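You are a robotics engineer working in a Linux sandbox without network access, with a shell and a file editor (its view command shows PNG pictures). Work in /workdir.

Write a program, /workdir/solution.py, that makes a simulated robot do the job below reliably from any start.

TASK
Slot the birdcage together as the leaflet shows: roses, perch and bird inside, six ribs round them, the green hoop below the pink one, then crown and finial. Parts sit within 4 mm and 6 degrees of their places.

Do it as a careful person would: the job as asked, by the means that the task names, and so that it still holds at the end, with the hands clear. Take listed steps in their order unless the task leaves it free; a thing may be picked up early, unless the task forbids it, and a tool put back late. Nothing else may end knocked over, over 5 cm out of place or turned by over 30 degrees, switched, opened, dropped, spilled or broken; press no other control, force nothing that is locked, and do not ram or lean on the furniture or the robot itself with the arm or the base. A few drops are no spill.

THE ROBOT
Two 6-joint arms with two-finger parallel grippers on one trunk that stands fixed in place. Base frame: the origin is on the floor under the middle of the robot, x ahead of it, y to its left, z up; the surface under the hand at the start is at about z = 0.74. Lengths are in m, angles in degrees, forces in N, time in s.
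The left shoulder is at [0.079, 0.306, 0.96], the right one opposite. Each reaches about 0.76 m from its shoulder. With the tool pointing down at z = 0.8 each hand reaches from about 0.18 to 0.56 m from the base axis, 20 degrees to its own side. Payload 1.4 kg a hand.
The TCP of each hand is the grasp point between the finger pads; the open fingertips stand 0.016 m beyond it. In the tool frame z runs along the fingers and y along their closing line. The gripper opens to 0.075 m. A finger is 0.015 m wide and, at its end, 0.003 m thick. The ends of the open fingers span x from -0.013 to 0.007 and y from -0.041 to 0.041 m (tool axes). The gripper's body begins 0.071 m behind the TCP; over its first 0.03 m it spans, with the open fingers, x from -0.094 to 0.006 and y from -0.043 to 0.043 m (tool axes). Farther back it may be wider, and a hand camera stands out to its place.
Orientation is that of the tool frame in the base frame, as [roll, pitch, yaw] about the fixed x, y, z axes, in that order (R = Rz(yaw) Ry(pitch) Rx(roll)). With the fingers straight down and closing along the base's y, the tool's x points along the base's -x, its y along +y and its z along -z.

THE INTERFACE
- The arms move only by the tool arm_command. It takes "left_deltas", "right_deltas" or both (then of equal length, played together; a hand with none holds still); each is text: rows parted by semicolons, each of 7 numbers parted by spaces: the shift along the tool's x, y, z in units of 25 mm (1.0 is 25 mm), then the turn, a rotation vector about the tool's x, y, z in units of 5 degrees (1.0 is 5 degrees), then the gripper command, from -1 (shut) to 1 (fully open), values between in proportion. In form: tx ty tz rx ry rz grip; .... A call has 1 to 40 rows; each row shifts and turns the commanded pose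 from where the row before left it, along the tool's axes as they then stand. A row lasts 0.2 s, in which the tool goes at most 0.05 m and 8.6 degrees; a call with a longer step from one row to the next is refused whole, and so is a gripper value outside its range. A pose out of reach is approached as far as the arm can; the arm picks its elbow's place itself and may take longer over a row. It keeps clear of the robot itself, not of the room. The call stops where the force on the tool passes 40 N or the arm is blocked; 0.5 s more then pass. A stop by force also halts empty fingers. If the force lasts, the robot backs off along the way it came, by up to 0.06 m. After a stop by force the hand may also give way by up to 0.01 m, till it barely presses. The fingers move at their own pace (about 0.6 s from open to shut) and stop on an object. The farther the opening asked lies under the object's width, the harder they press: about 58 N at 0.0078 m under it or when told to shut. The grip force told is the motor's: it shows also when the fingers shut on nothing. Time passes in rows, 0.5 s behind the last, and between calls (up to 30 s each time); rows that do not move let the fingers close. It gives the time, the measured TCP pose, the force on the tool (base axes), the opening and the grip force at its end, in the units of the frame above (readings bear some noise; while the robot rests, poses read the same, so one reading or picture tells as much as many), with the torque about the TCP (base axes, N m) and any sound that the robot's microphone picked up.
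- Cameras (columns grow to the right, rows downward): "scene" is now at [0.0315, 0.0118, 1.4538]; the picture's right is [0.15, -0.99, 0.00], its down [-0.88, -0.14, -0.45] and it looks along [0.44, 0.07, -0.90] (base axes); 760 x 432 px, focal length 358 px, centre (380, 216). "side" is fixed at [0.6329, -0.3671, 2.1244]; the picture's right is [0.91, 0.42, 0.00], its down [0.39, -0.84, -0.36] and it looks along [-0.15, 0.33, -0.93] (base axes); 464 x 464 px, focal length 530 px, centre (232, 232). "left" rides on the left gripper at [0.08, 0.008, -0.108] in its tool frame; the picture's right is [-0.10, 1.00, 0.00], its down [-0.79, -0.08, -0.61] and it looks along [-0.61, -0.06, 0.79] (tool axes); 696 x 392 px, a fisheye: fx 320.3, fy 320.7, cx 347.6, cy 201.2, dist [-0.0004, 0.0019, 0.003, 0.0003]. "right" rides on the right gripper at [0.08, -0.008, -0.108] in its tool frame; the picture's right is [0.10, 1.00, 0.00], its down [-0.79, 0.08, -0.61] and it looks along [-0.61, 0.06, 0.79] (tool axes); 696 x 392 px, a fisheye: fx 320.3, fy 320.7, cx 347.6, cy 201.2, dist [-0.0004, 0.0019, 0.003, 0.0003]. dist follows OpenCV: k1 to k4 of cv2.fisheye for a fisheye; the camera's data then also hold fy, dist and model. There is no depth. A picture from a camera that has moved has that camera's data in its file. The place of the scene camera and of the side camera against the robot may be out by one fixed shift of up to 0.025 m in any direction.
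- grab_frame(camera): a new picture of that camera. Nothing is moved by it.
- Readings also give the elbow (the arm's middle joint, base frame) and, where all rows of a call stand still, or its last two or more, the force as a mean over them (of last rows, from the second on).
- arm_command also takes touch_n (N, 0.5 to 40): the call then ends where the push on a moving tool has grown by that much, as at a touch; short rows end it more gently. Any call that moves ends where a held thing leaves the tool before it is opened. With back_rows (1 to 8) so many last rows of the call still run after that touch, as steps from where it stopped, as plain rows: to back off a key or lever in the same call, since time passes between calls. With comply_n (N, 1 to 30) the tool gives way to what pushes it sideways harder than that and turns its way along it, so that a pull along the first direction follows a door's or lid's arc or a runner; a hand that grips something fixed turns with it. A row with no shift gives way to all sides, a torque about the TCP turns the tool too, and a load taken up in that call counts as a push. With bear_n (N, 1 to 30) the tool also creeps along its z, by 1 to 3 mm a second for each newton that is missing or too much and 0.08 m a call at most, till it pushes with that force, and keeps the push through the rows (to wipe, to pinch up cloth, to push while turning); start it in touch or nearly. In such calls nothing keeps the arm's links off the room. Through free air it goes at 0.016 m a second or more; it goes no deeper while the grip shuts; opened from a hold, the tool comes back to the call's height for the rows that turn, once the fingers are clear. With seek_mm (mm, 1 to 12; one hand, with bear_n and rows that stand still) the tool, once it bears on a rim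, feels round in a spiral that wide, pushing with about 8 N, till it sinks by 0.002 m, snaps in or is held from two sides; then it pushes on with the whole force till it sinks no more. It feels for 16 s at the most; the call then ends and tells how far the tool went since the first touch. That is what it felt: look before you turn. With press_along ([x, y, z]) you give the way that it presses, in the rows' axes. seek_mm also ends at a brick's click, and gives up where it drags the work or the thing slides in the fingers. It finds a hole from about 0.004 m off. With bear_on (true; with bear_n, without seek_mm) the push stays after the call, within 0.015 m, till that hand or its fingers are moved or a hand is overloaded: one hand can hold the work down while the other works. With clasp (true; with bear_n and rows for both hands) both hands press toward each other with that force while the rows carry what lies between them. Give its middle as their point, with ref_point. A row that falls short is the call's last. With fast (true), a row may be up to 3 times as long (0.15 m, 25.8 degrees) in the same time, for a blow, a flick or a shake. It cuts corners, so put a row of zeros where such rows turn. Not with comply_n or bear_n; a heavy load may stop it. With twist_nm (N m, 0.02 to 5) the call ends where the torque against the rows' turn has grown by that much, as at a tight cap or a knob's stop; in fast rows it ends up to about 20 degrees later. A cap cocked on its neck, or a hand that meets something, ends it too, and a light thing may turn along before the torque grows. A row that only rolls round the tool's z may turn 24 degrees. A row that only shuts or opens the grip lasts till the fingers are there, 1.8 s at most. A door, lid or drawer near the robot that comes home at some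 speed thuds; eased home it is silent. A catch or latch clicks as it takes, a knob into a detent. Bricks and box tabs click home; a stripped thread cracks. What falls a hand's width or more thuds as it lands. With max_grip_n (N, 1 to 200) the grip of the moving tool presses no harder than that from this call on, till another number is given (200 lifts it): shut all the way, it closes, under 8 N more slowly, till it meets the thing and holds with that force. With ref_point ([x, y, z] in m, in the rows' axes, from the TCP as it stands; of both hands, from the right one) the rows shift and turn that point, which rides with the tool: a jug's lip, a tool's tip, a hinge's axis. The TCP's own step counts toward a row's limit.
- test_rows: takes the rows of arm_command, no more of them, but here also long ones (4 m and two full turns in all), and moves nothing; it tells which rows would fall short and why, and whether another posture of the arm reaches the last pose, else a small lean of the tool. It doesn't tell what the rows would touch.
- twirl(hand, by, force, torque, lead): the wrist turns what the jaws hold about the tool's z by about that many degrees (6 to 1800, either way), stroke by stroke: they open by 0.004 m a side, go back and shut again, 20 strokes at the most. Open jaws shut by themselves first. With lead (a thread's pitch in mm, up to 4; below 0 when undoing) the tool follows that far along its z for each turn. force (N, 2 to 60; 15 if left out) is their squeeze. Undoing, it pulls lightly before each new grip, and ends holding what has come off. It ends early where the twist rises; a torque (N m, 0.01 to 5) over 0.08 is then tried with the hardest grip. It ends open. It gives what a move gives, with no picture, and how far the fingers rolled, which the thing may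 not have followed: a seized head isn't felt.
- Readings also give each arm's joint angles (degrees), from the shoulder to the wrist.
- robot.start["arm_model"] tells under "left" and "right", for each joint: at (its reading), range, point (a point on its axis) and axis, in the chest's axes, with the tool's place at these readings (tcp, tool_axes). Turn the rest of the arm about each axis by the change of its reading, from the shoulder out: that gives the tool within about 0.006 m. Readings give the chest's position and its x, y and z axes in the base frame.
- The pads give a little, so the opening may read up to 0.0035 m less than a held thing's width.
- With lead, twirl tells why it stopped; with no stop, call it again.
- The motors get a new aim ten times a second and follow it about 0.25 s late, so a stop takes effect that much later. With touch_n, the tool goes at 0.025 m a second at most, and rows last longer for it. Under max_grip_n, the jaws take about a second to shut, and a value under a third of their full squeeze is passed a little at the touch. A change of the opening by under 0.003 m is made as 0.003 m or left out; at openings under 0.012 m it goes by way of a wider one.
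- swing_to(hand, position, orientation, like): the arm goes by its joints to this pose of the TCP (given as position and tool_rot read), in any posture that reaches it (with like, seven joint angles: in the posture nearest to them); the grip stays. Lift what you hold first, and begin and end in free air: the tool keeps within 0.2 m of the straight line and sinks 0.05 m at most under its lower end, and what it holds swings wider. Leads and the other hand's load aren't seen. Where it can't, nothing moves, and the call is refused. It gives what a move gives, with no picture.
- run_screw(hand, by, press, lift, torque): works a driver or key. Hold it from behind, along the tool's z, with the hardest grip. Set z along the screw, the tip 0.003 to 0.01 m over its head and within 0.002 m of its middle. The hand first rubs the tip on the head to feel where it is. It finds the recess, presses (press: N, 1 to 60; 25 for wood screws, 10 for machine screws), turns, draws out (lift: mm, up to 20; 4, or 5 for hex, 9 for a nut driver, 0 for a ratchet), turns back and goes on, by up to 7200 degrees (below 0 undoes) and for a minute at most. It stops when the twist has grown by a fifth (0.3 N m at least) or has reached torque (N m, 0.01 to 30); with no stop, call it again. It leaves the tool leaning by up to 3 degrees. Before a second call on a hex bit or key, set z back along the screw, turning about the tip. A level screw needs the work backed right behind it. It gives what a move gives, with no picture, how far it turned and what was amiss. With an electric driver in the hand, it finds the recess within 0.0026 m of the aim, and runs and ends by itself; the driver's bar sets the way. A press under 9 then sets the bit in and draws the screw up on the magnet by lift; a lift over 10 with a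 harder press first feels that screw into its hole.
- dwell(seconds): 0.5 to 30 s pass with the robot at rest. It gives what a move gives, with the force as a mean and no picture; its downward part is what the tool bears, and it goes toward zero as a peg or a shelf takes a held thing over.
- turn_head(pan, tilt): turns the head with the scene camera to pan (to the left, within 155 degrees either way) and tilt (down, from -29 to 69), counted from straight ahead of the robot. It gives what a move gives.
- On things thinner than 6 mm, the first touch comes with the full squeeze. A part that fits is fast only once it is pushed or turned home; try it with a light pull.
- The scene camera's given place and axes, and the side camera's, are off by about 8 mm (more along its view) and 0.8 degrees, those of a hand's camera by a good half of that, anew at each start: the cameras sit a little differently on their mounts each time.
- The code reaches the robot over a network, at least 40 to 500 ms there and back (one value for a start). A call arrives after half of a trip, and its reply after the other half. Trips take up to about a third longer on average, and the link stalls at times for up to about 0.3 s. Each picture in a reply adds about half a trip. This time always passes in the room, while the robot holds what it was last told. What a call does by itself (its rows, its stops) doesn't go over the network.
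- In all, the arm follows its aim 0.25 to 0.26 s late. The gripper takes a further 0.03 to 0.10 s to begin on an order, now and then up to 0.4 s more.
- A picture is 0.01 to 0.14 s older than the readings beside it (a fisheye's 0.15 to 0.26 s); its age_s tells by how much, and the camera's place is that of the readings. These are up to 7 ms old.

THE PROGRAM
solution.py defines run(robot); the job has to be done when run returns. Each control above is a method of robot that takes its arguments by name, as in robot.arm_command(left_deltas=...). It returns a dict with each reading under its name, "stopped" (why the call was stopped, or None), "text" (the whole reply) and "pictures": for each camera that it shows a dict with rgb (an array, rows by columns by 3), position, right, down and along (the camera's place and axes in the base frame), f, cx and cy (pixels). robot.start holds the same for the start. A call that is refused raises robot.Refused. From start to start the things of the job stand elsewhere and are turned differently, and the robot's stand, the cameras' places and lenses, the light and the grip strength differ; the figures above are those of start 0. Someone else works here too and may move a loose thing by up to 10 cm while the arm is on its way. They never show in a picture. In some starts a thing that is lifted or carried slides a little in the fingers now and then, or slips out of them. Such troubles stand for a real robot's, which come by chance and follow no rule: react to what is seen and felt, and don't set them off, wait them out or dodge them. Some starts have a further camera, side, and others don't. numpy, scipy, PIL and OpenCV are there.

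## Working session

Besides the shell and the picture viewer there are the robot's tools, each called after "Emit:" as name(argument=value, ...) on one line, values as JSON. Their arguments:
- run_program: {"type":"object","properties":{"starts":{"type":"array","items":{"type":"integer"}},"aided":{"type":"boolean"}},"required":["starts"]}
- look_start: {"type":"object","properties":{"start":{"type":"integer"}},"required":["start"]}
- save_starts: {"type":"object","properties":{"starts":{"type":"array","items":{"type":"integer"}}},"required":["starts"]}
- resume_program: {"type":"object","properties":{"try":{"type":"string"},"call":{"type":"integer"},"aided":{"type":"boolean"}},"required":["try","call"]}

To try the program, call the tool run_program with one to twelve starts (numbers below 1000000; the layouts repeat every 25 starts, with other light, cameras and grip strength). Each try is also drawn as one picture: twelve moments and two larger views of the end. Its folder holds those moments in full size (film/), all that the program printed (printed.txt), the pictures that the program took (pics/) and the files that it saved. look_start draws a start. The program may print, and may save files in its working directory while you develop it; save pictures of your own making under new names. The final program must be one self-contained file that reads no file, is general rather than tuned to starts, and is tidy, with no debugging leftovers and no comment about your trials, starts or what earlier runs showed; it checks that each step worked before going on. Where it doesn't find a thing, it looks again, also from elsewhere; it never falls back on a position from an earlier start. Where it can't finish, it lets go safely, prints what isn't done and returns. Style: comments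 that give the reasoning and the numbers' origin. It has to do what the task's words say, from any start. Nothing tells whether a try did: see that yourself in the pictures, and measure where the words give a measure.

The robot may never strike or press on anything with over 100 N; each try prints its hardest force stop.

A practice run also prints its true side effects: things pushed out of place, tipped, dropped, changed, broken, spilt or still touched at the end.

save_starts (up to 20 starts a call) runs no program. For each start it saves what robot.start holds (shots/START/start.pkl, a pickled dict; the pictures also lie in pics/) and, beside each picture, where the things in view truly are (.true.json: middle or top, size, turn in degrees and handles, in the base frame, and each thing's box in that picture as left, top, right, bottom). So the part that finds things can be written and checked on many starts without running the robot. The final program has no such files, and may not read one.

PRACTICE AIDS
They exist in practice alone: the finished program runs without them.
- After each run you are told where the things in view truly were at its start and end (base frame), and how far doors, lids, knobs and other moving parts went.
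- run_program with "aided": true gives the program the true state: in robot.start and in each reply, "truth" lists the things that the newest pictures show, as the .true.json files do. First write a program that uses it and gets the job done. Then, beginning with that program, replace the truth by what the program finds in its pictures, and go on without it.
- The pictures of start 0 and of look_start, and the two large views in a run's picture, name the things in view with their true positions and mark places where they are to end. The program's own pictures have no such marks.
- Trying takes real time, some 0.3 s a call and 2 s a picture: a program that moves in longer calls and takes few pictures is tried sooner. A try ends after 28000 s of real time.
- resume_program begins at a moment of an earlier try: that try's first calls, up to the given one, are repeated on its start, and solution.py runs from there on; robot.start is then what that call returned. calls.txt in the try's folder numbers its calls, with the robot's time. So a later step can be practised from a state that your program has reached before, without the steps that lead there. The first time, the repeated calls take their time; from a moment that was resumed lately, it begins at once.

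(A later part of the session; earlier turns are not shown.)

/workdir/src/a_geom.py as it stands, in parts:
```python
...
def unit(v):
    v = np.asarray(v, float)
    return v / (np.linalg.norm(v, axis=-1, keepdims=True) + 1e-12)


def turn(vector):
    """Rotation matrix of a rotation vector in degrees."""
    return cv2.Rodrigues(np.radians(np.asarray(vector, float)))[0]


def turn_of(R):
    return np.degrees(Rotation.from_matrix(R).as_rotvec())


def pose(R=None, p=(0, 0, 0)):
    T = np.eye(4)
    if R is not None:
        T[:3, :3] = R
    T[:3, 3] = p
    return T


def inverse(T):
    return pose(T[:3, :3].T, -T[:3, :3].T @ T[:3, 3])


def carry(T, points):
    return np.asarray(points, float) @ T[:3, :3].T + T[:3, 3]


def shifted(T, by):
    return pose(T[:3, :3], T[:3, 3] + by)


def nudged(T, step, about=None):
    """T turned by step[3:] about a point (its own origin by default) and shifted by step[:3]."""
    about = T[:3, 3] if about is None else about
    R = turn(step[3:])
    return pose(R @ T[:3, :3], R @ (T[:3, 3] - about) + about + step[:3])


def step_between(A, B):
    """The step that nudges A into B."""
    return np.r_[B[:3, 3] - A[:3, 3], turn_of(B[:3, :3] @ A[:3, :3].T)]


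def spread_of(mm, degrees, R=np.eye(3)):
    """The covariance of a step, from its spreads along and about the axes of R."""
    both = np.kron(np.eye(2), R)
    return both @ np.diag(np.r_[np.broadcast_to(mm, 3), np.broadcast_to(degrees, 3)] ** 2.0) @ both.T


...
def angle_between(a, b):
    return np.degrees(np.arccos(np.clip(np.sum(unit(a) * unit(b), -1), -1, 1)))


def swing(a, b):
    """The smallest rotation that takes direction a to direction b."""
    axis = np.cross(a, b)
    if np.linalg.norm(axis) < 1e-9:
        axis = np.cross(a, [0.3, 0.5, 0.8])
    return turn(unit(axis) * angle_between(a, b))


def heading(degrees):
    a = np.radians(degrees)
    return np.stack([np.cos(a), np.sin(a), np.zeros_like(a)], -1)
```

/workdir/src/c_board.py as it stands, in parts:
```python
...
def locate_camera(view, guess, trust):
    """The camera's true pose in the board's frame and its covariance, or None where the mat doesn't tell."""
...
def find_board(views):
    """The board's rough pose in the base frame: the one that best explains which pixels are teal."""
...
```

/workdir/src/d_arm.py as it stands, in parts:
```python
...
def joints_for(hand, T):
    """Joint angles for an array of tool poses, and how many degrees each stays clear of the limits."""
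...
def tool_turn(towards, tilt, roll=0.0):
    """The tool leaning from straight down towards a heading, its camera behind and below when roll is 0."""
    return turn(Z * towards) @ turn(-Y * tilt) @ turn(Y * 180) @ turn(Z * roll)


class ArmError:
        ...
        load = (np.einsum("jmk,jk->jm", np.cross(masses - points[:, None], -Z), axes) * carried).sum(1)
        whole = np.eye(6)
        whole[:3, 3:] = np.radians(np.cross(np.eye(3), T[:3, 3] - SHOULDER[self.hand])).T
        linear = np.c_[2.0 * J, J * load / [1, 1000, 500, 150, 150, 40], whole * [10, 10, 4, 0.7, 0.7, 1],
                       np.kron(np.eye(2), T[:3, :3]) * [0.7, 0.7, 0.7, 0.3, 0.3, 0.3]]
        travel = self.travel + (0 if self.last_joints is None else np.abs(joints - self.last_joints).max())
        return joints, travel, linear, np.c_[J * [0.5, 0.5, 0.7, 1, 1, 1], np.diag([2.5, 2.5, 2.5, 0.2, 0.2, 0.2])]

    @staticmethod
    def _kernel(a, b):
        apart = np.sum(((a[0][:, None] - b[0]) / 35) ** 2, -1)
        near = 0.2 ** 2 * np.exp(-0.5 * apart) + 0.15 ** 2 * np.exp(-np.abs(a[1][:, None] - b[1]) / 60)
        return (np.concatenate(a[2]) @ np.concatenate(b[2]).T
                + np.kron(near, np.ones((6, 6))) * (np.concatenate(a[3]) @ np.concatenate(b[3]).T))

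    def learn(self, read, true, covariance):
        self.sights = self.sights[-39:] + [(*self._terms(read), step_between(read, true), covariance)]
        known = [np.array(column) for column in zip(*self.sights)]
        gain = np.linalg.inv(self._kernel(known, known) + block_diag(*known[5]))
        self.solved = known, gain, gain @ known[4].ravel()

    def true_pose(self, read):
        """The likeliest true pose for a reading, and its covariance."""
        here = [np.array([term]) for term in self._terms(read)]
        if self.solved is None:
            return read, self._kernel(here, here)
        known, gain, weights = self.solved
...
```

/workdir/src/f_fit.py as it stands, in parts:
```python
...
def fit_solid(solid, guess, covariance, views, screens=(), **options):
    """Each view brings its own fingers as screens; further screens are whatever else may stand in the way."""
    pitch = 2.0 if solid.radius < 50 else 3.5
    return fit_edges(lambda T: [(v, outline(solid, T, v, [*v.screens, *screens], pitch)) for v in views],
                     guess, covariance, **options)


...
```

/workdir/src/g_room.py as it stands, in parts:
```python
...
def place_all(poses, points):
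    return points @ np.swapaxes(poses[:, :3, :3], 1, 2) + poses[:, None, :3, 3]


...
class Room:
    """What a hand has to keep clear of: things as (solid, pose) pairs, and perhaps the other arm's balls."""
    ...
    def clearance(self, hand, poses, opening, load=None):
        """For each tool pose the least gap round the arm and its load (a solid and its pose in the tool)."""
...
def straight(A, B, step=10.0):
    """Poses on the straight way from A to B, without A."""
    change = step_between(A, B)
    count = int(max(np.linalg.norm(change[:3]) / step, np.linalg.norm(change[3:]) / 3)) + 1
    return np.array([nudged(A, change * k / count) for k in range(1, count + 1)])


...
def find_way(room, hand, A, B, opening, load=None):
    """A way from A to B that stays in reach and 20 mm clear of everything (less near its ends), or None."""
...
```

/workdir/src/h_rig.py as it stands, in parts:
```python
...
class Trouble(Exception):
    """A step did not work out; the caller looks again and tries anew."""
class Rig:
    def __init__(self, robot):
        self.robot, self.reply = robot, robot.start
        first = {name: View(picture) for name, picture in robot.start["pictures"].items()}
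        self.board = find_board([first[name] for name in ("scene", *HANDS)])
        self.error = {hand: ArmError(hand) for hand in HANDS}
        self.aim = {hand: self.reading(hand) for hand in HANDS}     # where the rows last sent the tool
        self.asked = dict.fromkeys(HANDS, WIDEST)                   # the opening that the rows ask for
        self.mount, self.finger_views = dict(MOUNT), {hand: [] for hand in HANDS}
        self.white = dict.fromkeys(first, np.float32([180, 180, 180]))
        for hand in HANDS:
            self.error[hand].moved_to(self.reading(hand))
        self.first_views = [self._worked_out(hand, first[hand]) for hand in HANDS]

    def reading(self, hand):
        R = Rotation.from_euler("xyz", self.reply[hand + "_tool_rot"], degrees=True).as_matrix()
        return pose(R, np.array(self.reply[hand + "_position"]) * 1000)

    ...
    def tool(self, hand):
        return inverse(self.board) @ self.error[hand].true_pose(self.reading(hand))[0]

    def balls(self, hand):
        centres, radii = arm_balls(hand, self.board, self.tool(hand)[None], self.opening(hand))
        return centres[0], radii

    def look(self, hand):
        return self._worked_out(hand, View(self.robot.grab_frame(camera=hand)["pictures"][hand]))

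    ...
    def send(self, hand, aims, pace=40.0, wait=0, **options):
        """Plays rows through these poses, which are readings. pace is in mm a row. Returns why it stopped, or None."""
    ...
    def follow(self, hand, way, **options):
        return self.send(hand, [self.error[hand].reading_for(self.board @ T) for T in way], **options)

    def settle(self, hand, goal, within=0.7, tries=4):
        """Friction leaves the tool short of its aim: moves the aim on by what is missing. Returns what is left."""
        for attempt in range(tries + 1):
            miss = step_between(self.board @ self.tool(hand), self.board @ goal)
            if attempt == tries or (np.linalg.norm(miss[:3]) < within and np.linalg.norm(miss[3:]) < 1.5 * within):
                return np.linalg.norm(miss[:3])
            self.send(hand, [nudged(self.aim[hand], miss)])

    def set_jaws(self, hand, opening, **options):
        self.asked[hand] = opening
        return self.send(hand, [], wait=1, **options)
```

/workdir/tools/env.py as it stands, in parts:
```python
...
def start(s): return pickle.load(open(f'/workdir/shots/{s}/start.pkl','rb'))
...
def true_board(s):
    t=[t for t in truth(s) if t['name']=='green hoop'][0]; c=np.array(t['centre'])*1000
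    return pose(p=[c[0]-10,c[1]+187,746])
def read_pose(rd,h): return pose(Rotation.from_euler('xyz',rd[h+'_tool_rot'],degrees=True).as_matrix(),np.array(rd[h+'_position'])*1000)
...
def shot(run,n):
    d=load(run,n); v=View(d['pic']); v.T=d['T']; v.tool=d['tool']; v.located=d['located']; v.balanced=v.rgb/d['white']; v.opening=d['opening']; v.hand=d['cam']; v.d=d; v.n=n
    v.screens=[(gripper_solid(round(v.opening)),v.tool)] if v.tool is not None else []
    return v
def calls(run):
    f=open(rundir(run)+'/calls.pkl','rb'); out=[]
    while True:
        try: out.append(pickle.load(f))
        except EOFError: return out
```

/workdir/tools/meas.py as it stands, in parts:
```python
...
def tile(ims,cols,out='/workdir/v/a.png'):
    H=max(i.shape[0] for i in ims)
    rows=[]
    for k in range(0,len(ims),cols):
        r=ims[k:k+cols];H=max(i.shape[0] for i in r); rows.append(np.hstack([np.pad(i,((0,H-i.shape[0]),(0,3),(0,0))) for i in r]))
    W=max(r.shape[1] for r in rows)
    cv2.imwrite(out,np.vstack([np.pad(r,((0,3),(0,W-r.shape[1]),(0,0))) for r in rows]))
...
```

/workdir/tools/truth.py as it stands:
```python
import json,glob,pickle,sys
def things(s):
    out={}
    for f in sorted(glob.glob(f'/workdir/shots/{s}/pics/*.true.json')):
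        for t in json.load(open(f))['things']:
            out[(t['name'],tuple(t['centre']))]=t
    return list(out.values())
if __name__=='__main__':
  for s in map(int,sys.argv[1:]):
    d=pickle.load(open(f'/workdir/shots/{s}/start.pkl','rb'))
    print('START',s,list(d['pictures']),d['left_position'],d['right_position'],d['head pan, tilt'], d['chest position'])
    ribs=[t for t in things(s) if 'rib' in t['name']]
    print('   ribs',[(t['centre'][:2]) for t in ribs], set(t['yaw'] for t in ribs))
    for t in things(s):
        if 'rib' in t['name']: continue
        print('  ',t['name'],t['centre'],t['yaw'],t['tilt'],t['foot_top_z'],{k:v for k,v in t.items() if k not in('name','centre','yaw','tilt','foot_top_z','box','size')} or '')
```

```bash
cd /workdir && python - <<'EOF'
p='/workdir/src/h_rig.py'; s=open(p).read()
s=s.replace('''        self.board = find_board([first[name] for name in ("scene", *HANDS)])
''','''        self.board = self._board_from(first)
''')
s=s.replace('''    def reading(self, hand):''','''    @staticmethod
    def _board_from(views):
        """The board in the base frame: roughly by its colour, then by its grid where the hands' cameras see that."""
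        rough, places = find_board([views[name] for name in ("scene", *HANDS)]), []
        for hand in HANDS:
            located = locate_camera(views[hand], inverse(rough) @ views[hand].told, (20, 3))
            if located is not None:
                places.append(step_between(rough, views[hand].told @ inverse(located[0])) * [1, 1, 0, 0, 0, 1])
        return nudged(rough, np.median([np.zeros(6), *places], 0) if len(places) < 2 else np.mean(places, 0))

    def reading(self, hand):''')
open(p,'w').write(s)
EOF
cat > src/i_grasps.py <<'EOF'
# ----------------------------------------------------------------------------------------------
# Grasps, and where each part belongs
# ----------------------------------------------------------------------------------------------

Grasp = collections.namedtuple("Grasp", "G width cost")        # G: the tool's pose in the part's frame


def fan(centre, closing, width, cost=0.0, depths=(7,), both_ways=True, step=15):
    """All grasps that close along one line, the fingers coming from any side. depth: the line's z in the tool."""
    closing = unit(closing)
    first = unit(np.cross(closing, Z if abs(closing[2]) < 0.9 else X))
    grasps = []
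    for y in (closing, -closing)[:1 + both_ways]:
        for angle, depth in itertools.product(range(0, 360, step), depths):
            z = turn(y * angle) @ first
            x = np.cross(y, z)
            # The pad's middle lies further back in x the further up the finger it is.
            grasps.append(Grasp(pose(np.c_[x, y, z], centre - depth * z + 0.3 * (14 - depth) * x), width,
                                cost + 0.15 * max(depth - 7, 0)))
    return grasps


def on_rib(radius, height):
    return np.array([radius - SLOT_RADIUS, 0, height])


def hoop_grasps(inner):
    return fan(np.array([-inner - 25, 0, 3]), Y, 17, depths=(9, 12))


GRASPS = {
    "rose": fan(Z * 15, Y, 26, depths=(5, 9), both_ways=False, step=10),
    "perch": (fan(Z * 46.5, Y, 16, depths=(7, 11), both_ways=False, step=10)
              + fan(Z * 24, Y, 13.5, 1.0, depths=(7, 11), both_ways=False, step=10)),
    "finial": fan(Z * 15, Y, 16, depths=(7, 11), both_ways=False, step=10),
    "crown": fan(Z * 6.5, Y, 55, depths=(10, 13), both_ways=False, step=10),
    "bird": fan(np.array([-1, 0, 15]), Y, 22, depths=(7,)),
    "rib": [g for r, z in ((63, 22), (60.5, 50), (59, 75), (55.5, 100), (52.5, 120)) for g in fan(on_rib(r, z), Y, 4, depths=(3,))],
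    "green hoop": hoop_grasps(GREEN_INNER),
    "pink hoop": hoop_grasps(PINK_INNER),
}

ROUND = ("rose", "perch", "finial", "crown")


def twins(kind):
    """The turns that leave a part looking the same."""
    step = 15 if kind in ROUND else 180 if "hoop" in kind else 360
    return np.array([pose(turn(Z * a)) for a in range(0, 360, step)])


def in_slot(angle):
    return pose(turn(Z * angle), heading(angle) * SLOT_RADIUS + Z * FLOOR_TOP)


# The leaflet's order. The far ribs go in first, while the near side is still open to reach through.
PLACES = ([("rose", pose(p=heading(angle) * 29 + Z * FLOOR_TOP)) for angle in (60, -60, 180)]
          + [("perch", pose(p=Z * FLOOR_TOP)), ("bird", pose(turn(Z * -70), Z * (FLOOR_TOP + 51)))]
          + [("rib", in_slot(angle)) for angle in (30, -30, -90, 90, 150, -150)]
          + [("green hoop", pose(p=Z * (FLOOR_TOP + 35))), ("pink hoop", pose(p=Z * (FLOOR_TOP + 87))),
             ("crown", pose(p=Z * (FLOOR_TOP + 155))), ("finial", pose(p=Z * (FLOOR_TOP + 176)))])

Stance = collections.namedtuple("Stance", "cost hand grasp tool opening")


def backed(poses, distance, up=0.0):
    poses = np.array(poses)
    poses[..., :3, 3] += up * Z - distance * poses[..., :3, 2]
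    return poses


def stances(room, hand, kind, T, lift, grasps=None):
    """The ways in which a hand can hold a part that is at T, open there, back off, and go up by lift; best first."""
    grasps = GRASPS[kind] if grasps is None else grasps
    tools = (T @ twins(kind))[:, None] @ np.array([g.G for g in grasps])
    which, tools = np.tile(np.arange(len(grasps)), len(tools)), tools.reshape(-1, 4, 4)
    room_left = np.min([joints_for(hand, room.board @ poses)[1]
                        for poses in (tools, backed(tools, 35), backed(tools, 0, lift))], 0)
    low = place_all(tools, np.array([[82, 0, -110], [-44, 0, -180], [0, 0, 15]]))[..., 2] < [18, 28, -5]
    found = []
    for width in {g.width for g in grasps}:
        left = np.array([grasps[k].width == width for k in which]) & (room_left > 5) & ~low.any(1)
        for spare, tightness in ((18, 0.0), (10, 1.5)):
            those, opening = np.nonzero(left)[0], min(width + spare, WIDEST)
            gaps = np.full(len(those), 30.0)
            for poses in (tools, backed(tools, 15), backed(tools, 35)):
                open_ = gaps > 2
                if open_.any():
                    gaps[open_] = np.minimum(gaps[open_], room.clearance(hand, poses[those[open_]], opening))
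            for k, gap in zip(those[gaps > 2], gaps[gaps > 2]):
                left[k] = False
                cost = grasps[which[k]].cost + tightness + 6 / gap + 25 / min(room_left[k], 35)
                found.append(Stance(cost, hand, which[k], tools[k], opening))
    return sorted(found, key=lambda s: s.cost)
EOF
cat > solution.py <<'EOF'
def run(robot):
    g={'__name__':'dev'}
    exec(compile(open('/workdir/dev.py').read(),'dev.py','exec'),g)
    exec(compile(open('/workdir/exp.py').read(),'exp.py','exec'),g)
    try: g['run'](g['Recorder'](robot))
    except Exception:
        import traceback; g['log'](traceback.format_exc()); print(traceback.format_exc()[-600:])
EOF
cat > tools/t15.py <<'EOF'
exec(open('/workdir/tools/env.py').read())
def tilt_head(T): z=T[:3,2]; return round(angle_between(z,-Z)),round(np.degrees(np.arctan2(z[1],z[0])))
for s in(0,4,9,1,2,3):
    B=true_board(s); print('start',s,B[:3,3]); things=[(FIXTURES,np.eye(4))]
    for kind,T in PLACES:
        t=time.time(); room=Room(B,things+[(SOLIDS[kind],T)]); out=[]
        for h in HANDS:
            st=stances(room,h,kind,T,30); out.append((len(st),)+((round(float(st[0].cost),1),tilt_head(st[0].tool),round(st[0].tool[2,3])) if st else ()))
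        things.append((SOLIDS[kind],T)); print('  ',kind,T[:2,3].round(),out,round(time.time()-t,1))
    if s==4: break
EOF
python tools/t15.py; python tools/truth.py 0 4
```

```text
start 0 [435.  70. 746.]
   rose [15. 25.] [(202, 1.9, (10, 30), 49), (65, 2.1, (30, 60), 47)] 1.9
   rose [ 15. -25.] [(189, 1.9, (10, 0), 49), (99, 2.0, (20, 15), 48)] 1.2
   rose [-29.   0.] [(203, 1.8, (0, -120), 49), (132, 2.0, (20, 45), 48)] 1.3
   perch [0. 0.] [(333, 1.4, (50, -75), 74), (204, 1.4, (60, 90), 73)] 2.4
   bird [0. 0.] [(5, 1.4, (60, -70), 93), (8, 1.5, (45, 110), 94)] 0.1
   rib [50. 29.] [(10, 1.5, (30, 30), 146), (5, 1.4, (75, 30), 143)] 0.2
   rib [ 50. -29.] [(3, 1.8, (15, -30), 127), (0,)] 0.1
   rib [  0. -58.] [(3, 1.9, (15, -90), 127), (16, 1.4, (45, 90), 125)] 0.2
   rib [ 0. 58.] [(33, 1.4, (45, -90), 125), (0,)] 0.3
   rib [-50.  29.] [(12, 1.4, (45, -30), 125), (2, 3.4, (30, -30), 79)] 0.1
   rib [-50. -29.] [(35, 1.4, (45, 30), 125), (13, 1.4, (45, 30), 125)] 0.3
   green hoop [0. 0.] [(4, 1.7, (45, 0), 68), (4, 1.7, (45, 0), 68)] 0.2
   pink hoop [0. 0.] [(8, 1.7, (45, 0), 120), (8, 1.7, (45, 0), 120)] 0.2
   crown [0. 0.] [(203, 1.8, (50, -90), 192), (128, 1.8, (60, 90), 190)] 1.1
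   finial [0. 0.] [(169, 1.5, (80, 0), 215), (123, 1.4, (80, 45), 215)] 1.0
start 4 [535. -30. 746.]
   rose [15. 25.] [(38, 2.1, (40, 0), 46), (52, 2.1, (30, 30), 47)] 0.6
   rose [ 15. -25.] [(29, 2.1, (40, -15), 46), (66, 2.1, (30, 0), 47)] 0.5
   rose [-29.   0.] [(50, 2.1, (30, -60), 47), (88, 2.0, (20, 45), 48)] 0.8
   perch [0. 0.] [(93, 1.4, (50, -75), 74), (142, 1.4, (40, 45), 76)] 1.2
   bird [0. 0.] [(3, 1.4, (60, -70), 93), (0,)] 0.0
   rib [50. 29.] [(3, 2.1, (75, 30), 143), (5, 1.4, (75, 30), 143)] 0.1
   rib [ 50. -29.] [(0,), (0,)] 0.1
   rib [  0. -58.] [(0,), (32, 1.4, (45, 90), 75)] 0.2
   rib [ 0. 58.] [(21, 1.5, (60, -90), 144), (0,)] 0.2
   rib [-50.  29.] [(13, 1.4, (45, -30), 125), (31, 1.4, (45, -30), 75)] 0.3
   rib [-50. -29.] [(10, 2.8, (60, 30), 74), (13, 1.4, (45, 30), 125)] 0.2
   green hoop [0. 0.] [(4, 1.7, (45, 0), 68), (4, 1.7, (45, 0), 68)] 0.1
   pink hoop [0. 0.] [(10, 1.7, (45, 0), 120), (10, 1.7, (75, 0), 116)] 0.1
   crown [0. 0.] [(90, 1.8, (60, -30), 190), (122, 1.8, (80, 30), 187)] 0.9
   finial [0. 0.] [(86, 1.4, (80, -30), 215), (105, 1.4, (80, 45), 215)] 0.6
START 0 ['scene', 'right', 'left', 'side'] [0.3105, 0.3947, 0.9742] [0.2738, -0.0035, 0.9744] [8.7, 63.5] [0.0001, -0.0001, 0.9599]
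   ribs [[0.437, 0.445], [0.437, 0.399], [0.437, 0.353], [0.437, 0.307], [0.437, 0.261], [0.437, 0.215]] {180.0}
   small pink rose [0.307, 0.44, 0.762] -162.0 0 [0.746, 0.779] 
   small pink rose [0.27, 0.39, 0.762] -127.0 0 [0.746, 0.779] 
   small pink rose [0.215, 0.01, 0.756] 21.0 0 [0.74, 0.773] 
   gilt perch [0.324, 0.262, 0.754] 129.0 91 [0.743, 0.766] 
   blue wooden bird [0.298, -0.102, 0.757] -2.0 105 [0.74, 0.774] 
   green hoop [0.445, -0.117, 0.757] -90.0 0 [0.754, 0.76] 
   pink hoop [0.445, -0.296, 0.757] -90.0 0 [0.754, 0.76] 
   gilt crown [0.234, -0.194, 0.756] -17.0 0 [0.746, 0.767] 
   white finial [0.202, -0.137, 0.76] 63.0 0 [0.74, 0.78] 
   teal craft board [0.4, 0.07, 0.753] -90.0 0 [0.74, 0.766] 
START 4 ['scene', 'right', 'left', 'side'] [0.3258, 0.2239, 0.9743] [0.3158, -0.1077, 0.9745] [-8.4, 60.9] [-0.0, -0.0002, 0.96]
   ribs [[0.537, 0.345], [0.537, 0.299], [0.537, 0.253], [0.537, 0.207], [0.537, 0.161], [0.537, 0.115]] {180.0}
   small pink rose [0.311, 0.209, 0.756] -24.0 0 [0.74, 0.773] 
   small pink rose [0.427, 0.138, 0.762] 95.0 0 [0.746, 0.779] 
   small pink rose [0.306, -0.158, 0.756] 118.0 0 [0.74, 0.773] 
   gilt perch [0.355, 0.206, 0.755] -32.0 91 [0.745, 0.764] 
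   blue wooden bird [0.37, -0.09, 0.771] -70.0 0 [0.75, 0.792] 
   green hoop [0.545, -0.217, 0.757] -90.0 0 [0.754, 0.76] 
   pink hoop [0.545, -0.396, 0.757] -90.0 0 [0.754, 0.76] 
   gilt crown [0.325, 0.032, 0.756] 51.0 0 [0.746, 0.767] 
   white finial [0.391, -0.338, 0.766] 177.0 0 [0.746, 0.786] 
   teal craft board [0.5, -0.03, 0.753] -90.0 0 [0.74, 0.766] 
```

```bash
cd /workdir && cat > xp.py <<'EOF'
START=int(os.getcwd().split('start')[1].split('_')[0])
def in_rack(k): return pose(turn(Z*180),[-14.3,145+46*k,20])
def truths(rig,name):
    h=[t for t in rig.robot.start['truth'] if t['name']=='green hoop'][0]; o=np.array(h['centre'])*1000-[10,-187,0]; o[2]=746
    return [(np.array(t['centre'])*1000-o,t) for t in rig.robot.truth if name in t['name']]
def vantages(room,hand,point,now,distance=190,avoid=None,opening=WIDEST):
    R=np.array([tool_turn(a,t,r) for a in range(-180,180,15) for t in range(10,71,10) for r in (0,)])
    T=np.tile(np.eye(4),(len(R),1,1)); T[:,:3,:3]=R; sight=R@np.array([-np.sin(.33),0,np.cos(.33)])
    T[:,:3,3]=point-distance*sight-R@MOUNT[hand][:3,3]
    q,m=joints_for(hand,room.board@T); ok=m>8; T,q,sight=T[ok],q[ok],sight[ok]
    g=room.clearance(hand,T,opening); cost=np.abs(q-joints_for(hand,room.board@now)[0]).max(1)/100+np.abs(angle_between(sight,-Z)-55)/20
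    if avoid is not None: cost+=np.abs(angle_between(sight*[1,1,0],avoid*[1,1,0])-90)/20
    return [T[k] for k in np.argsort(cost) if g[k]>25]
def travel(rig,things,hand,goal,load=None):
    room=Room(rig.board,things,rig.balls(OTHER[hand])); w=find_way(room,hand,rig.tool(hand),goal,max(rig.asked[hand],rig.opening(hand)),load)
    if w is None: raise Trouble('no way')
    return rig.follow(hand,w)
PARK={'left':pose(tool_turn(0,10),[300,400,990]),'right':pose(tool_turn(0,10),[300,-400,990])}
def park(rig,things,h): return travel(rig,things,h,inverse(rig.board)@PARK[h])
def th(T): z=T[:3,2]; return round(angle_between(z,-Z)),round(np.degrees(np.arctan2(z[1],z[0])))
def down_in(rig,h): return [float(x) for x in rig.aim[h][:3,:3].T@-Z]
def probe(rig,h,goal):
    A=rig.aim[h]; S=inverse(A)@goal
    return rig.robot.test_rows(**{h+'_deltas':'%.4f '*6%(*S[:3,3]/25,*turn_of(S[:3,:3])/5)+'1'})['text']
EOF
cat > exp.py <<'EOF'
exec(open('/workdir/xp.py').read())
def carry_in(rig,things,h,kind,T,goal,grip,off,mode,lift=35):
    solid=SOLIDS[kind]; o=OTHER[h]
    picks=stances(Room(rig.board,things+[(solid,T)]),h,kind,T,lift); places=stances(Room(rig.board,things+[(solid,goal)]),h,kind,goal,lift)
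    pick,place=min(((a,b) for a in picks for b in places if a.grasp==b.grasp),key=lambda p:p[0].cost+p[1].cost+abs(th(p[1].tool)[0]-38)/20)
    G=GRASPS[kind][pick.grasp].G; log('PICK',kind,th(pick.tool),th(place.tool),G[:3,3],pick.cost,place.cost)
    rig.asked[h]=pick.opening; travel(rig,things+[(solid,T)],h,backed(pick.tool,35)); v=rig.look(h)
    f=fit_solid(solid,T,spread_of([1.5,1.5,.3],[1,1,1]),[v],things[:1]); log('fit',step_between(T,f.T),f.support)
    goal_t=shifted(pick.tool,(carry(f.T,solid.middle)-carry(T,solid.middle))*[1,1,0]); T=shifted(T,(goal_t-pick.tool)[:3,3])
    rig.follow(h,straight(rig.tool(h),goal_t),pace=12); log('left',rig.settle(h,goal_t)); rig.look(h)
    rig.set_jaws(h,0,max_grip_n=grip); v=rig.look(h); held=inverse(v.tool)@T
    rig.follow(h,straight(rig.tool(h),shifted(rig.tool(h),Z*lift)),pace=8); v=rig.look(h)
    f=fit_solid(solid,v.tool@held,spread_of([2,1,2],[2,4,2],v.tool[:3,:3]),[v]); log('in hand',step_between(held,inverse(v.tool)@f.T),f.support); held=inverse(v.tool)@f.T
    depth={'rib':18,'perch':10}.get(kind,8)
    def tool_for(held,up):
        P=place.tool@held
        R=swing(P[:3,2],Z)@place.tool[:3,:3] if kind in ROUND else goal[:3,:3]@held[:3,:3].T
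        return pose(R,goal[:3,3]+Z*up-R@held[:3,3])
    travel(rig,things,h,tool_for(held,depth+6),(solid,held))
    room=Room(rig.board,things,rig.balls(h)); W=vantages(room,o,goal[:3,3]+Z*25,rig.tool(o),200,rig.tool(h)[:3,2])
    travel(rig,things+[(solid,rig.tool(h)@held)],o,W[0])
    def measure(held,tag):
        v=rig.look(h); w=rig.look(o); w.screens+=v.screens; C=spread_of([1.5,1,1.5],[2,3,2],v.tool[:3,:3])
        f1=fit_solid(solid,v.tool@held,C,[v],things[:1]); f=fit_solid(solid,v.tool@held,C,[v,w],things[:1])
        log(tag,'kept',step_between(goal,v.tool@held)[:3],'one',step_between(goal,f1.T)[:3],'two',step_between(goal,f.T)[:3],'tip',carry(f.T,-depth*Z)-goal[:3,3],'lean',f.T[:3,2][:2]*57.3,f.support)
        return inverse(v.tool)@f.T
    held=measure(held,'hover'); t=shifted(tool_for(held,depth+2),off); rig.follow(h,[t],pace=5); log('left',rig.settle(h,t,.5)); held=measure(held,'low')
    if mode=='plain':
        rig.send(h,[shifted(rig.aim[h],-Z*(depth+5))],pace=2,wait=2)
    else:
        rig.send(h,[],wait=2,bear_n=10,seek_mm=5,press_along=down_in(rig,h)); log(rig.reply['text'][-700:])
    held=measure(held,'in')
    rig.set_jaws(h,place.opening); rig.follow(h,[backed(rig.tool(h),40)],pace=10)
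    v=rig.look(h); w=rig.look(o); w.screens+=v.screens; f=fit_solid(solid,goal,spread_of(2,3),[v,w],things[:1]); log('END',step_between(goal,f.T),f.support,[(p,t['tilt'],t['yaw']) for p,t in truths(rig,kind) if np.hypot(*p[:2])<80])
    things.append((solid,f.T)); park(rig,things,o)
def run(robot):
    rig=Rig(robot); log(rig.board[:3,3])
    ribs=[(SOLIDS['rib'],in_rack(k)) for k in range(6)]; things=[(FIXTURES,np.eye(4))]+ribs[1:]
    for h in HANDS: park(rig,things+ribs[:1],h); rig.look(h)
    if START==4:
        for z in(780,820,860,900,940):
            t=probe(rig,'right',pose(tool_turn(0,0),[180,-100,z-108])); log('plate',z,t)
    roses=sorted([p for p,t in truths(rig,'rose')],key=lambda p:p[1]); R=[pose(p=p-Z*8.5) for p in roses]
    extra=[(SOLIDS['rose'],R[2]),(SOLIDS['bird'],pose(turn(-70*Z),[-165,-60,12]))]
    things+=extra
    grip={4:200,29:25,54:200}[START]
    t=things+[ribs[0],(SOLIDS['rose'],R[1])]; carry_in(rig,t,'right','rose',R[0],PLACES[1][1],grip,[0,0,0],'plain'); things.append(t[-1]); park(rig,things,'right')
    t=things+[ribs[0]]; carry_in(rig,t,'left','rose',R[1],PLACES[0][1],grip,[2,-1.5,0],'seek'); things.append(t[-1])
    carry_in(rig,things,'left','rib',in_rack(0),in_slot(150),200,[0,0,0] if START!=54 else [1.5,1.5,0],'plain' if START==4 else 'seek')
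EOF
```

```text
(no output)
```

Emit:
run_program(starts=[4,29,54], aided=true)

```text
start 4: the program ran to its end; ended at 31 s after 22 calls; force stops 0; side effects: none; picture: runs/008_start4/film.png
truly, at the start (base frame, m): small pink rose middle [0.311, 0.209, 0.756], turned -24.0 degrees; small pink rose middle [0.427, 0.138, 0.762], turned 95.0 degrees; small pink rose middle [0.306, -0.158, 0.756], turned 118.0 degrees; gilt perch middle [0.355, 0.206, 0.755], turned -32.0 degrees; blue wooden bird middle [0.37, -0.09, 0.771], turned -70.0 degrees; white cage rib middle [0.537, 0.345, 0.839], turned 180.0 degrees; white cage rib middle [0.537, 0.299, 0.839], turned 180.0 degrees; white cage rib middle [0.537, 0.253, 0.839], turned 180.0 degrees; white cage rib middle [0.537, 0.207, 0.839], turned 180.0 degrees; white cage rib middle [0.537, 0.161, 0.839], turned 180.0 degrees; white cage rib middle [0.537, 0.115, 0.839], turned 180.0 degrees; green hoop middle [0.545, -0.217, 0.757], turned -90.0 degrees; pink hoop middle [0.545, -0.396, 0.757], turned -90.0 degrees; gilt crown middle [0.325, 0.032, 0.756], turned 51.0 degrees; white finial middle [0.391, -0.338, 0.766], turned 177.0 degrees; teal craft board middle [0.5, -0.03, 0.753], turned -90.0 degrees
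truly, at the end (base frame, m): small pink rose middle [0.311, 0.209, 0.756], turned -24.0 degrees; small pink rose middle [0.427, 0.138, 0.762], turned 95.0 degrees; small pink rose middle [0.306, -0.158, 0.756], turned 118.0 degrees; gilt perch middle [0.355, 0.206, 0.755], turned -32.0 degrees; blue wooden bird middle [0.37, -0.09, 0.771], turned -70.0 degrees; white cage rib middle [0.537, 0.345, 0.839], turned 180.0 degrees; white cage rib middle [0.537, 0.299, 0.839], turned 180.0 degrees; white cage rib middle [0.537, 0.253, 0.839], turned 180.0 degrees; white cage rib middle [0.537, 0.207, 0.839], turned 180.0 degrees; white cage rib middle [0.537, 0.161, 0.839], turned 180.0 degrees; white cage rib middle [0.537, 0.115, 0.839], turned 180.0 degrees; green hoop middle [0.545, -0.217, 0.757], turned -90.0 degrees; pink hoop middle [0.545, -0.396, 0.757], turned -90.0 degrees; gilt crown middle [0.325, 0.032, 0.756], turned 51.0 degrees; white finial middle [0.391, -0.338, 0.766], turned 177.0 degrees; birdcage floor middle [0.535, -0.03, 0.758], turned -90.0 degrees
Traceback (most recent call last):
  File "solution.py", line 5, in run
    try: g['run'](g['Recorder'](robot))
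         ~~~~~~~~^^^^^^^^^^^^^^^^^^^^^^
  File "exp.py", line 47, in run
  File "exp.py", line 21, in carry_in
IndexError: list index out of range

start 29: the program ran to its end; ended at 35 s after 17 calls; force stops 0; side effects: cage rose is still touched; picture: runs/008_start29/film.png
truly, at the start (base frame, m): small pink rose middle [0.311, 0.209, 0.756], turned -24.0 degrees; small pink rose middle [0.427, 0.138, 0.762], turned 95.0 degrees; small pink rose middle [0.306, -0.158, 0.756], turned 118.0 degrees; gilt perch middle [0.355, 0.206, 0.755], turned -32.0 degrees; blue wooden bird middle [0.37, -0.09, 0.771], turned -70.0 degrees; white cage rib middle [0.536, 0.345, 0.839], turned -180.0 degrees; white cage rib middle [0.536, 0.299, 0.839], turned -180.0 degrees; white cage rib middle [0.536, 0.253, 0.839], turned -180.0 degrees; white cage rib middle [0.536, 0.207, 0.839], turned -180.0 degrees; white cage rib middle [0.536, 0.161, 0.839], turned -180.0 degrees; white cage rib middle [0.536, 0.115, 0.839], turned -180.0 degrees; green hoop middle [0.545, -0.217, 0.757], turned -90.0 degrees; pink hoop middle [0.545, -0.396, 0.757], turned -90.0 degrees; gilt crown middle [0.325, 0.032, 0.756], turned 51.0 degrees; white finial middle [0.391, -0.338, 0.766], turned 177.0 degrees; teal craft board middle [0.5, -0.03, 0.753], turned -90.0 degrees
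truly, at the end (base frame, m): small pink rose middle [0.311, 0.209, 0.756], turned -24.0 degrees; small pink rose middle [0.427, 0.138, 0.762], turned 95.0 degrees; small pink rose middle [0.543, -0.062, 0.788], turned 149.0 degrees; gilt perch middle [0.355, 0.206, 0.755], turned -32.0 degrees; blue wooden bird middle [0.37, -0.09, 0.771], turned -70.0 degrees; white cage rib middle [0.536, 0.345, 0.839], turned -180.0 degrees; white cage rib middle [0.536, 0.299, 0.839], turned -180.0 degrees; white cage rib middle [0.536, 0.253, 0.839], turned -180.0 degrees; white cage rib middle [0.536, 0.207, 0.839], turned -180.0 degrees; white cage rib middle [0.536, 0.161, 0.839], turned -180.0 degrees; white cage rib middle [0.536, 0.115, 0.839], turned -180.0 degrees; green hoop middle [0.545, -0.217, 0.757], turned -90.0 degrees; pink hoop middle [0.545, -0.396, 0.757], turned -90.0 degrees; gilt crown middle [0.325, 0.032, 0.756], turned 51.0 degrees; white finial middle [0.391, -0.338, 0.766], turned 177.0 degrees; birdcage floor middle [0.535, -0.03, 0.758], turned -90.0 degrees
Traceback (most recent call last):
  File "solution.py", line 5, in run
    try: g['run'](g['Recorder'](robot))
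         ~~~~~~~~^^^^^^^^^^^^^^^^^^^^^^
  File "exp.py", line 47, in run
  File "exp.py", line 21, in carry_in
IndexError: list index out of range

start 54: the program ran to its end; ended at 31 s after 17 calls; force stops 0; side effects: none; picture: runs/008_start54/film.png
truly, at the start (base frame, m): small pink rose middle [0.311, 0.209, 0.756], turned -24.0 degrees; small pink rose middle [0.427, 0.138, 0.762], turned 95.0 degrees; small pink rose middle [0.306, -0.158, 0.756], turned 118.0 degrees; gilt perch middle [0.355, 0.206, 0.755], turned -32.0 degrees; blue wooden bird middle [0.37, -0.09, 0.771], turned -70.0 degrees; white cage rib middle [0.536, 0.345, 0.839], turned -180.0 degrees; white cage rib middle [0.536, 0.299, 0.839], turned -180.0 degrees; white cage rib middle [0.536, 0.253, 0.839], turned -180.0 degrees; white cage rib middle [0.536, 0.207, 0.839], turned -180.0 degrees; white cage rib middle [0.536, 0.161, 0.839], turned -180.0 degrees; white cage rib middle [0.536, 0.115, 0.839], turned -180.0 degrees; green hoop middle [0.545, -0.217, 0.757], turned -90.0 degrees; pink hoop middle [0.545, -0.396, 0.757], turned -90.0 degrees; gilt crown middle [0.325, 0.032, 0.756], turned 51.0 degrees; white finial middle [0.391, -0.338, 0.766], turned 177.0 degrees
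truly, at the end (base frame, m): small pink rose middle [0.311, 0.209, 0.756], turned -24.0 degrees; small pink rose middle [0.427, 0.138, 0.762], turned 95.0 degrees; small pink rose middle [0.306, -0.158, 0.756], turned 118.0 degrees; gilt perch middle [0.355, 0.206, 0.755], turned -32.0 degrees; blue wooden bird middle [0.37, -0.09, 0.771], turned -70.0 degrees; white cage rib middle [0.536, 0.345, 0.839], turned -180.0 degrees; white cage rib middle [0.536, 0.299, 0.839], turned -180.0 degrees; white cage rib middle [0.536, 0.253, 0.839], turned -180.0 degrees; white cage rib middle [0.536, 0.207, 0.839], turned -180.0 degrees; white cage rib middle [0.536, 0.161, 0.839], turned -180.0 degrees; white cage rib middle [0.536, 0.115, 0.839], turned -180.0 degrees; green hoop middle [0.545, -0.217, 0.757], turned -90.0 degrees; pink hoop middle [0.545, -0.396, 0.757], turned -90.0 degrees; gilt crown middle [0.325, 0.032, 0.756], turned 51.0 degrees; white finial middle [0.391, -0.338, 0.766], turned 177.0 degrees; birdcage floor middle [0.535, -0.03, 0.758], turned -90.0 degrees
Traceback (most recent call last):
  File "solution.py", line 5, in run
    try: g['run'](g['Recorder'](robot))
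         ~~~~~~~~^^^^^^^^^^^^^^^^^^^^^^
  File "exp.py", line 47, in run
  File "exp.py", line 21, in carry_in
IndexError: list index out of range
```

```bash
cd /workdir; cut -c1-330 runs/008_start4/log.txt | head -40; sed -n 1,30p runs/008_start29/log.txt | cut -c1-200
```

```text
    4 [537.81 -28.95 746.  ]
   15   #1 arm l 5  F [ 0. -1. -0.] w 74.9/0N 
   18   #2 shot 1 l surprise [ 0.19  0.59  0.88 -0.44 -0.14  0.17]
   25   #3 arm r 10  F [ 0. -0.  1.] w 74.9/0N 
   28   #4 shot 2 r surprise [-2.31  0.56  0.51  0.64 -0.42 -0.11]
   29 plate 780 right hand would fall short: row 1 (row 1: the arm would meet the robot's body; short by 0.125 m and 3.0 degrees; no clear posture reaches the last pose from here; it does with the tool turned by [30.0, 0.0, 0.0] degrees about the base axes)
   30 plate 820 right hand would fall short: row 1 (row 1: the arm would meet the robot's body; short by 0.07 m and 1.0 degrees; no clear posture reaches the last pose from here)
   31 plate 860 right hand would fall short: row 1 (row 1: the arm would meet the robot's body; short by 0.004 m and 0.0 degrees; no clear posture reaches the last pose from here; it does with the tool turned by [-11.0, 11.0, 0.0] degrees about the base axes)
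   31 plate 900 every row is in reach
   32 plate 940 every row is in reach
   33 PICK rose (40, -30) (40, 0) [-6.93  0.   20.93] 1.86 2.11
   41   #10 arm r 10  F [0. 0. 1.] w 44.1/0N 
   44   #11 shot 3 r surprise [-4.94 -0.09 -1.69 -0.03 -0.2  -0.07]
   44 fit [-1.17  0.41 -0.05  0.21  0.63 -0.02] 0.67
   47   #12 arm r 5  F [1. 0. 1.] w 44.1/0N 
   49   #13 arm r 2  F [ 1. -1.  0.] w 44.1/0N 
   50   #14 arm r 2  F [-0.  0. -0.] w 44.1/0N 
   52   #15 arm r 2  F [0. 0. 0.] w 44.1/0N 
   54   #16 arm r 2  F [-1. -1.  0.] w 44.1/0N 
   54 left 46.36
   57   #17 shot 4 r surprise NOT LOCATED
   60   #18 arm r 1 {'max_grip_n': 200} F [-0.  0. -1.] w 0.0/42N 
   62   #19 shot 5 r surprise [-0.38 -0.54 -0.24  0.1   0.12  0.09]
   67   #20 arm r 8  F [ 1. -0. -1.] w 0.0/42N 
   70   #21 shot 6 r surprise NOT LOCATED
   70 in hand [ 0.79 -0.16  0.42 -0.05 -0.56  0.08] 0.05
   78   #22 arm r 9  F [-3. -2. -1.] w 0.0/42N 
   78 Traceback (most recent call last):
  File "solution.py", line 5, in run
    try: g['run'](g['Recorder'](robot))
         ~~~~~~~~^^^^^^^^^^^^^^^^^^^^^^
  File "exp.py", line 47, in run
  File "exp.py", line 21, in carry_in
IndexError: list index out of range

    5 [530.15 -26.85 746.  ]
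   17   #1 arm l 7  F [-2. -1. -1.] w 75.0/0N 
   20   #2 shot 1 l surprise [-2.18  3.13  1.45 -0.74 -0.14  0.05]
   26   #3 arm r 12  F [ 1. -1.  0.] w 75.0/0N 
   29   #4 shot 2 r surprise [-2.34 -1.58  1.01  0.86 -0.67  0.08]
   31 PICK rose (30, -30) (30, 0) [-5.8   0.   22.04] 1.71 2.06
   39   #5 arm r 10  F [ 0. -1.  0.] w 44.0/0N 
   43   #6 shot 3 r surprise [-4.54 -0.7  -0.67  0.15  0.59  0.09]
   43 fit [-0.37 -0.11 -0.03 -0.12  0.07 -0.01] 0.63
   47   #7 arm r 4  F [-0.  1.  1.] w 44.0/0N 
   49   #8 arm r 1  F [ 1.  1. -2.] w 44.0/0N 
   51   #9 arm r 1  F [-1. -1.  1.] w 44.0/0N 
   54   #10 arm r 1  F [-1. -0.  0.] w 44.0/0N 
   56   #11 arm r 1  F [-1. -0.  0.] w 44.0/0N 
   56 left 0.54
   59   #12 shot 4 r surprise [-7.66 -0.18  3.77 -0.45 -1.86 -0.94]
   65   #13 arm r 1 {'max_grip_n': 25} F [1. 0. 0.] w 27.3/24N 
   69   #14 shot 5 r surprise [ 6.21 -0.34 -3.43  0.13  0.56  0.25]
   75   #15 arm r 8  F [ 0.  1. -0.] w 27.3/23N 
   79   #16 shot 6 r surprise NOT LOCATED
   79 in hand [-0.27 -0.14 -0.39  1.17  8.25 -0.81] 0.56
   93   #17 arm r 9  F [-3. -2.  1.] w 27.3/24N 
   94 Traceback (most recent call last):
  File "solution.py", line 5, in run
    try: g['run'](g['Recorder'](robot))
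         ~~~~~~~~^^^^^^^^^^^^^^^^^^^^^^
  File "exp.py", line 47, in run
  File "exp.py", line 21, in carry_in
IndexError: list index out of range
```

View /workdir/runs/008_start4/film.png

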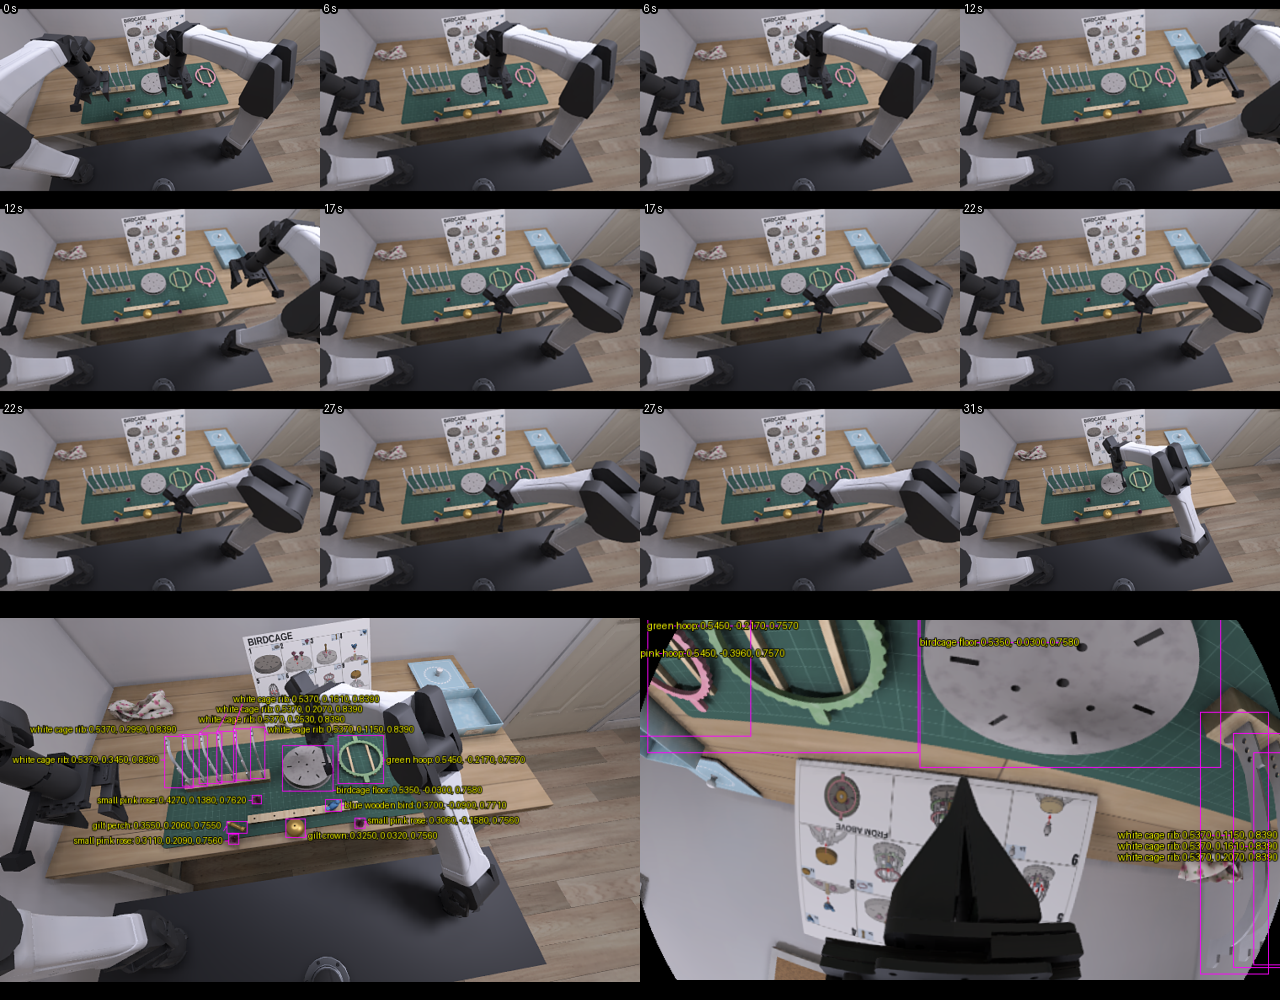

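```bash
cd /workdir && cat > tools/t16.py <<'EOF'
exec(open('/workdir/tools/env.py').read())
c=calls('8s4')
for k in(9,11,12): 
    T=read_pose(c[k][2],'right'); print(k+1,c[k][2]['text'][:420].replace('\n',' | '),T[:3,3],carry(T,MOUNT['right'][:3,3]))
c=calls('8s29'); T=read_pose(c[11-1][2],'right'); print(T[:3,3],carry(T,MOUNT['right'][:3,3]))
ims=[]
for n in(3,4,5,6):
    v=shot('8s29',n); ims.append(np.uint8(v.rgb[::-1,::-1,::-1]))
tile(ims,2)
EOF
python tools/t16.py
```

```text
10 clock: 16.4 | left_position: [0.2981, 0.3972, 0.9882] | left_tool_rot: [-180.0, 7.9, -179.4] | left_wrist_force: [0.3, 0.6, -0.5] | left_ft_torque: [-0.03, 0.01, -0.02] | left_grip_width: 0.0749 | left_grip_force: 0.0 | left_joint angles: [-20.6, -1.2, 0.0, 103.0, 70.7, 87.3, -19.9] | left_elbow: [0.074, 0.305, 1.2239] | right_position: [0.2998, -0.1702, 0.8124] | right_tool_rot: [-172.8, 33.7, 155.7] | right_wrist_force: [0.4, 0.2, 0.9] |  [ 299.8 -170.2  812.4] [ 187.15 -112.92  857.68]
12 clock: 18.4 | left_position: [0.2981, 0.3971, 0.9882] | left_tool_rot: [-180.0, 7.9, -179.4] | left_wrist_force: [0.8, -0.1, -0.9] | left_ft_torque: [0.02, 0.0, 0.01] | left_grip_width: 0.0749 | left_grip_force: 0.1 | left_joint angles: [-20.6, -1.2, 0.0, 103.0, 70.7, 87.3, -19.9] | left_elbow: [0.074, 0.305, 1.2239] | right_position: [0.2998, -0.1703, 0.8123] | right_tool_rot: [-172.8, 33.7, 155.7] | right_wrist_force: [0.6, 0.1, 1.0] | ri [ 299.8 -170.3  812.3] [ 187.15 -113.02  857.58]
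13 clock: 19.3 | left_position: [0.2981, 0.3971, 0.9882] | left_tool_rot: [-180.0, 7.9, -179.4] | left_wrist_force: [0.2, -0.2, 0.6] | left_ft_torque: [0.01, 0.03, -0.01] | left_grip_width: 0.0749 | left_grip_force: 0.1 | left_joint angles: [-20.6, -1.2, 0.0, 103.0, 70.7, 87.3, -19.9] | left_elbow: [0.074, 0.305, 1.2239] | right_position: [0.2997, -0.1703, 0.8123] | right_tool_rot: [-172.8, 33.7, 155.7] | right_wrist_force: [0.7, -0.9, 0.0] |  [ 299.7 -170.3  812.3] [ 187.05 -113.02  857.58]
[ 307.2 -154.5  769. ] [197.17 -98.38 821.59]
```

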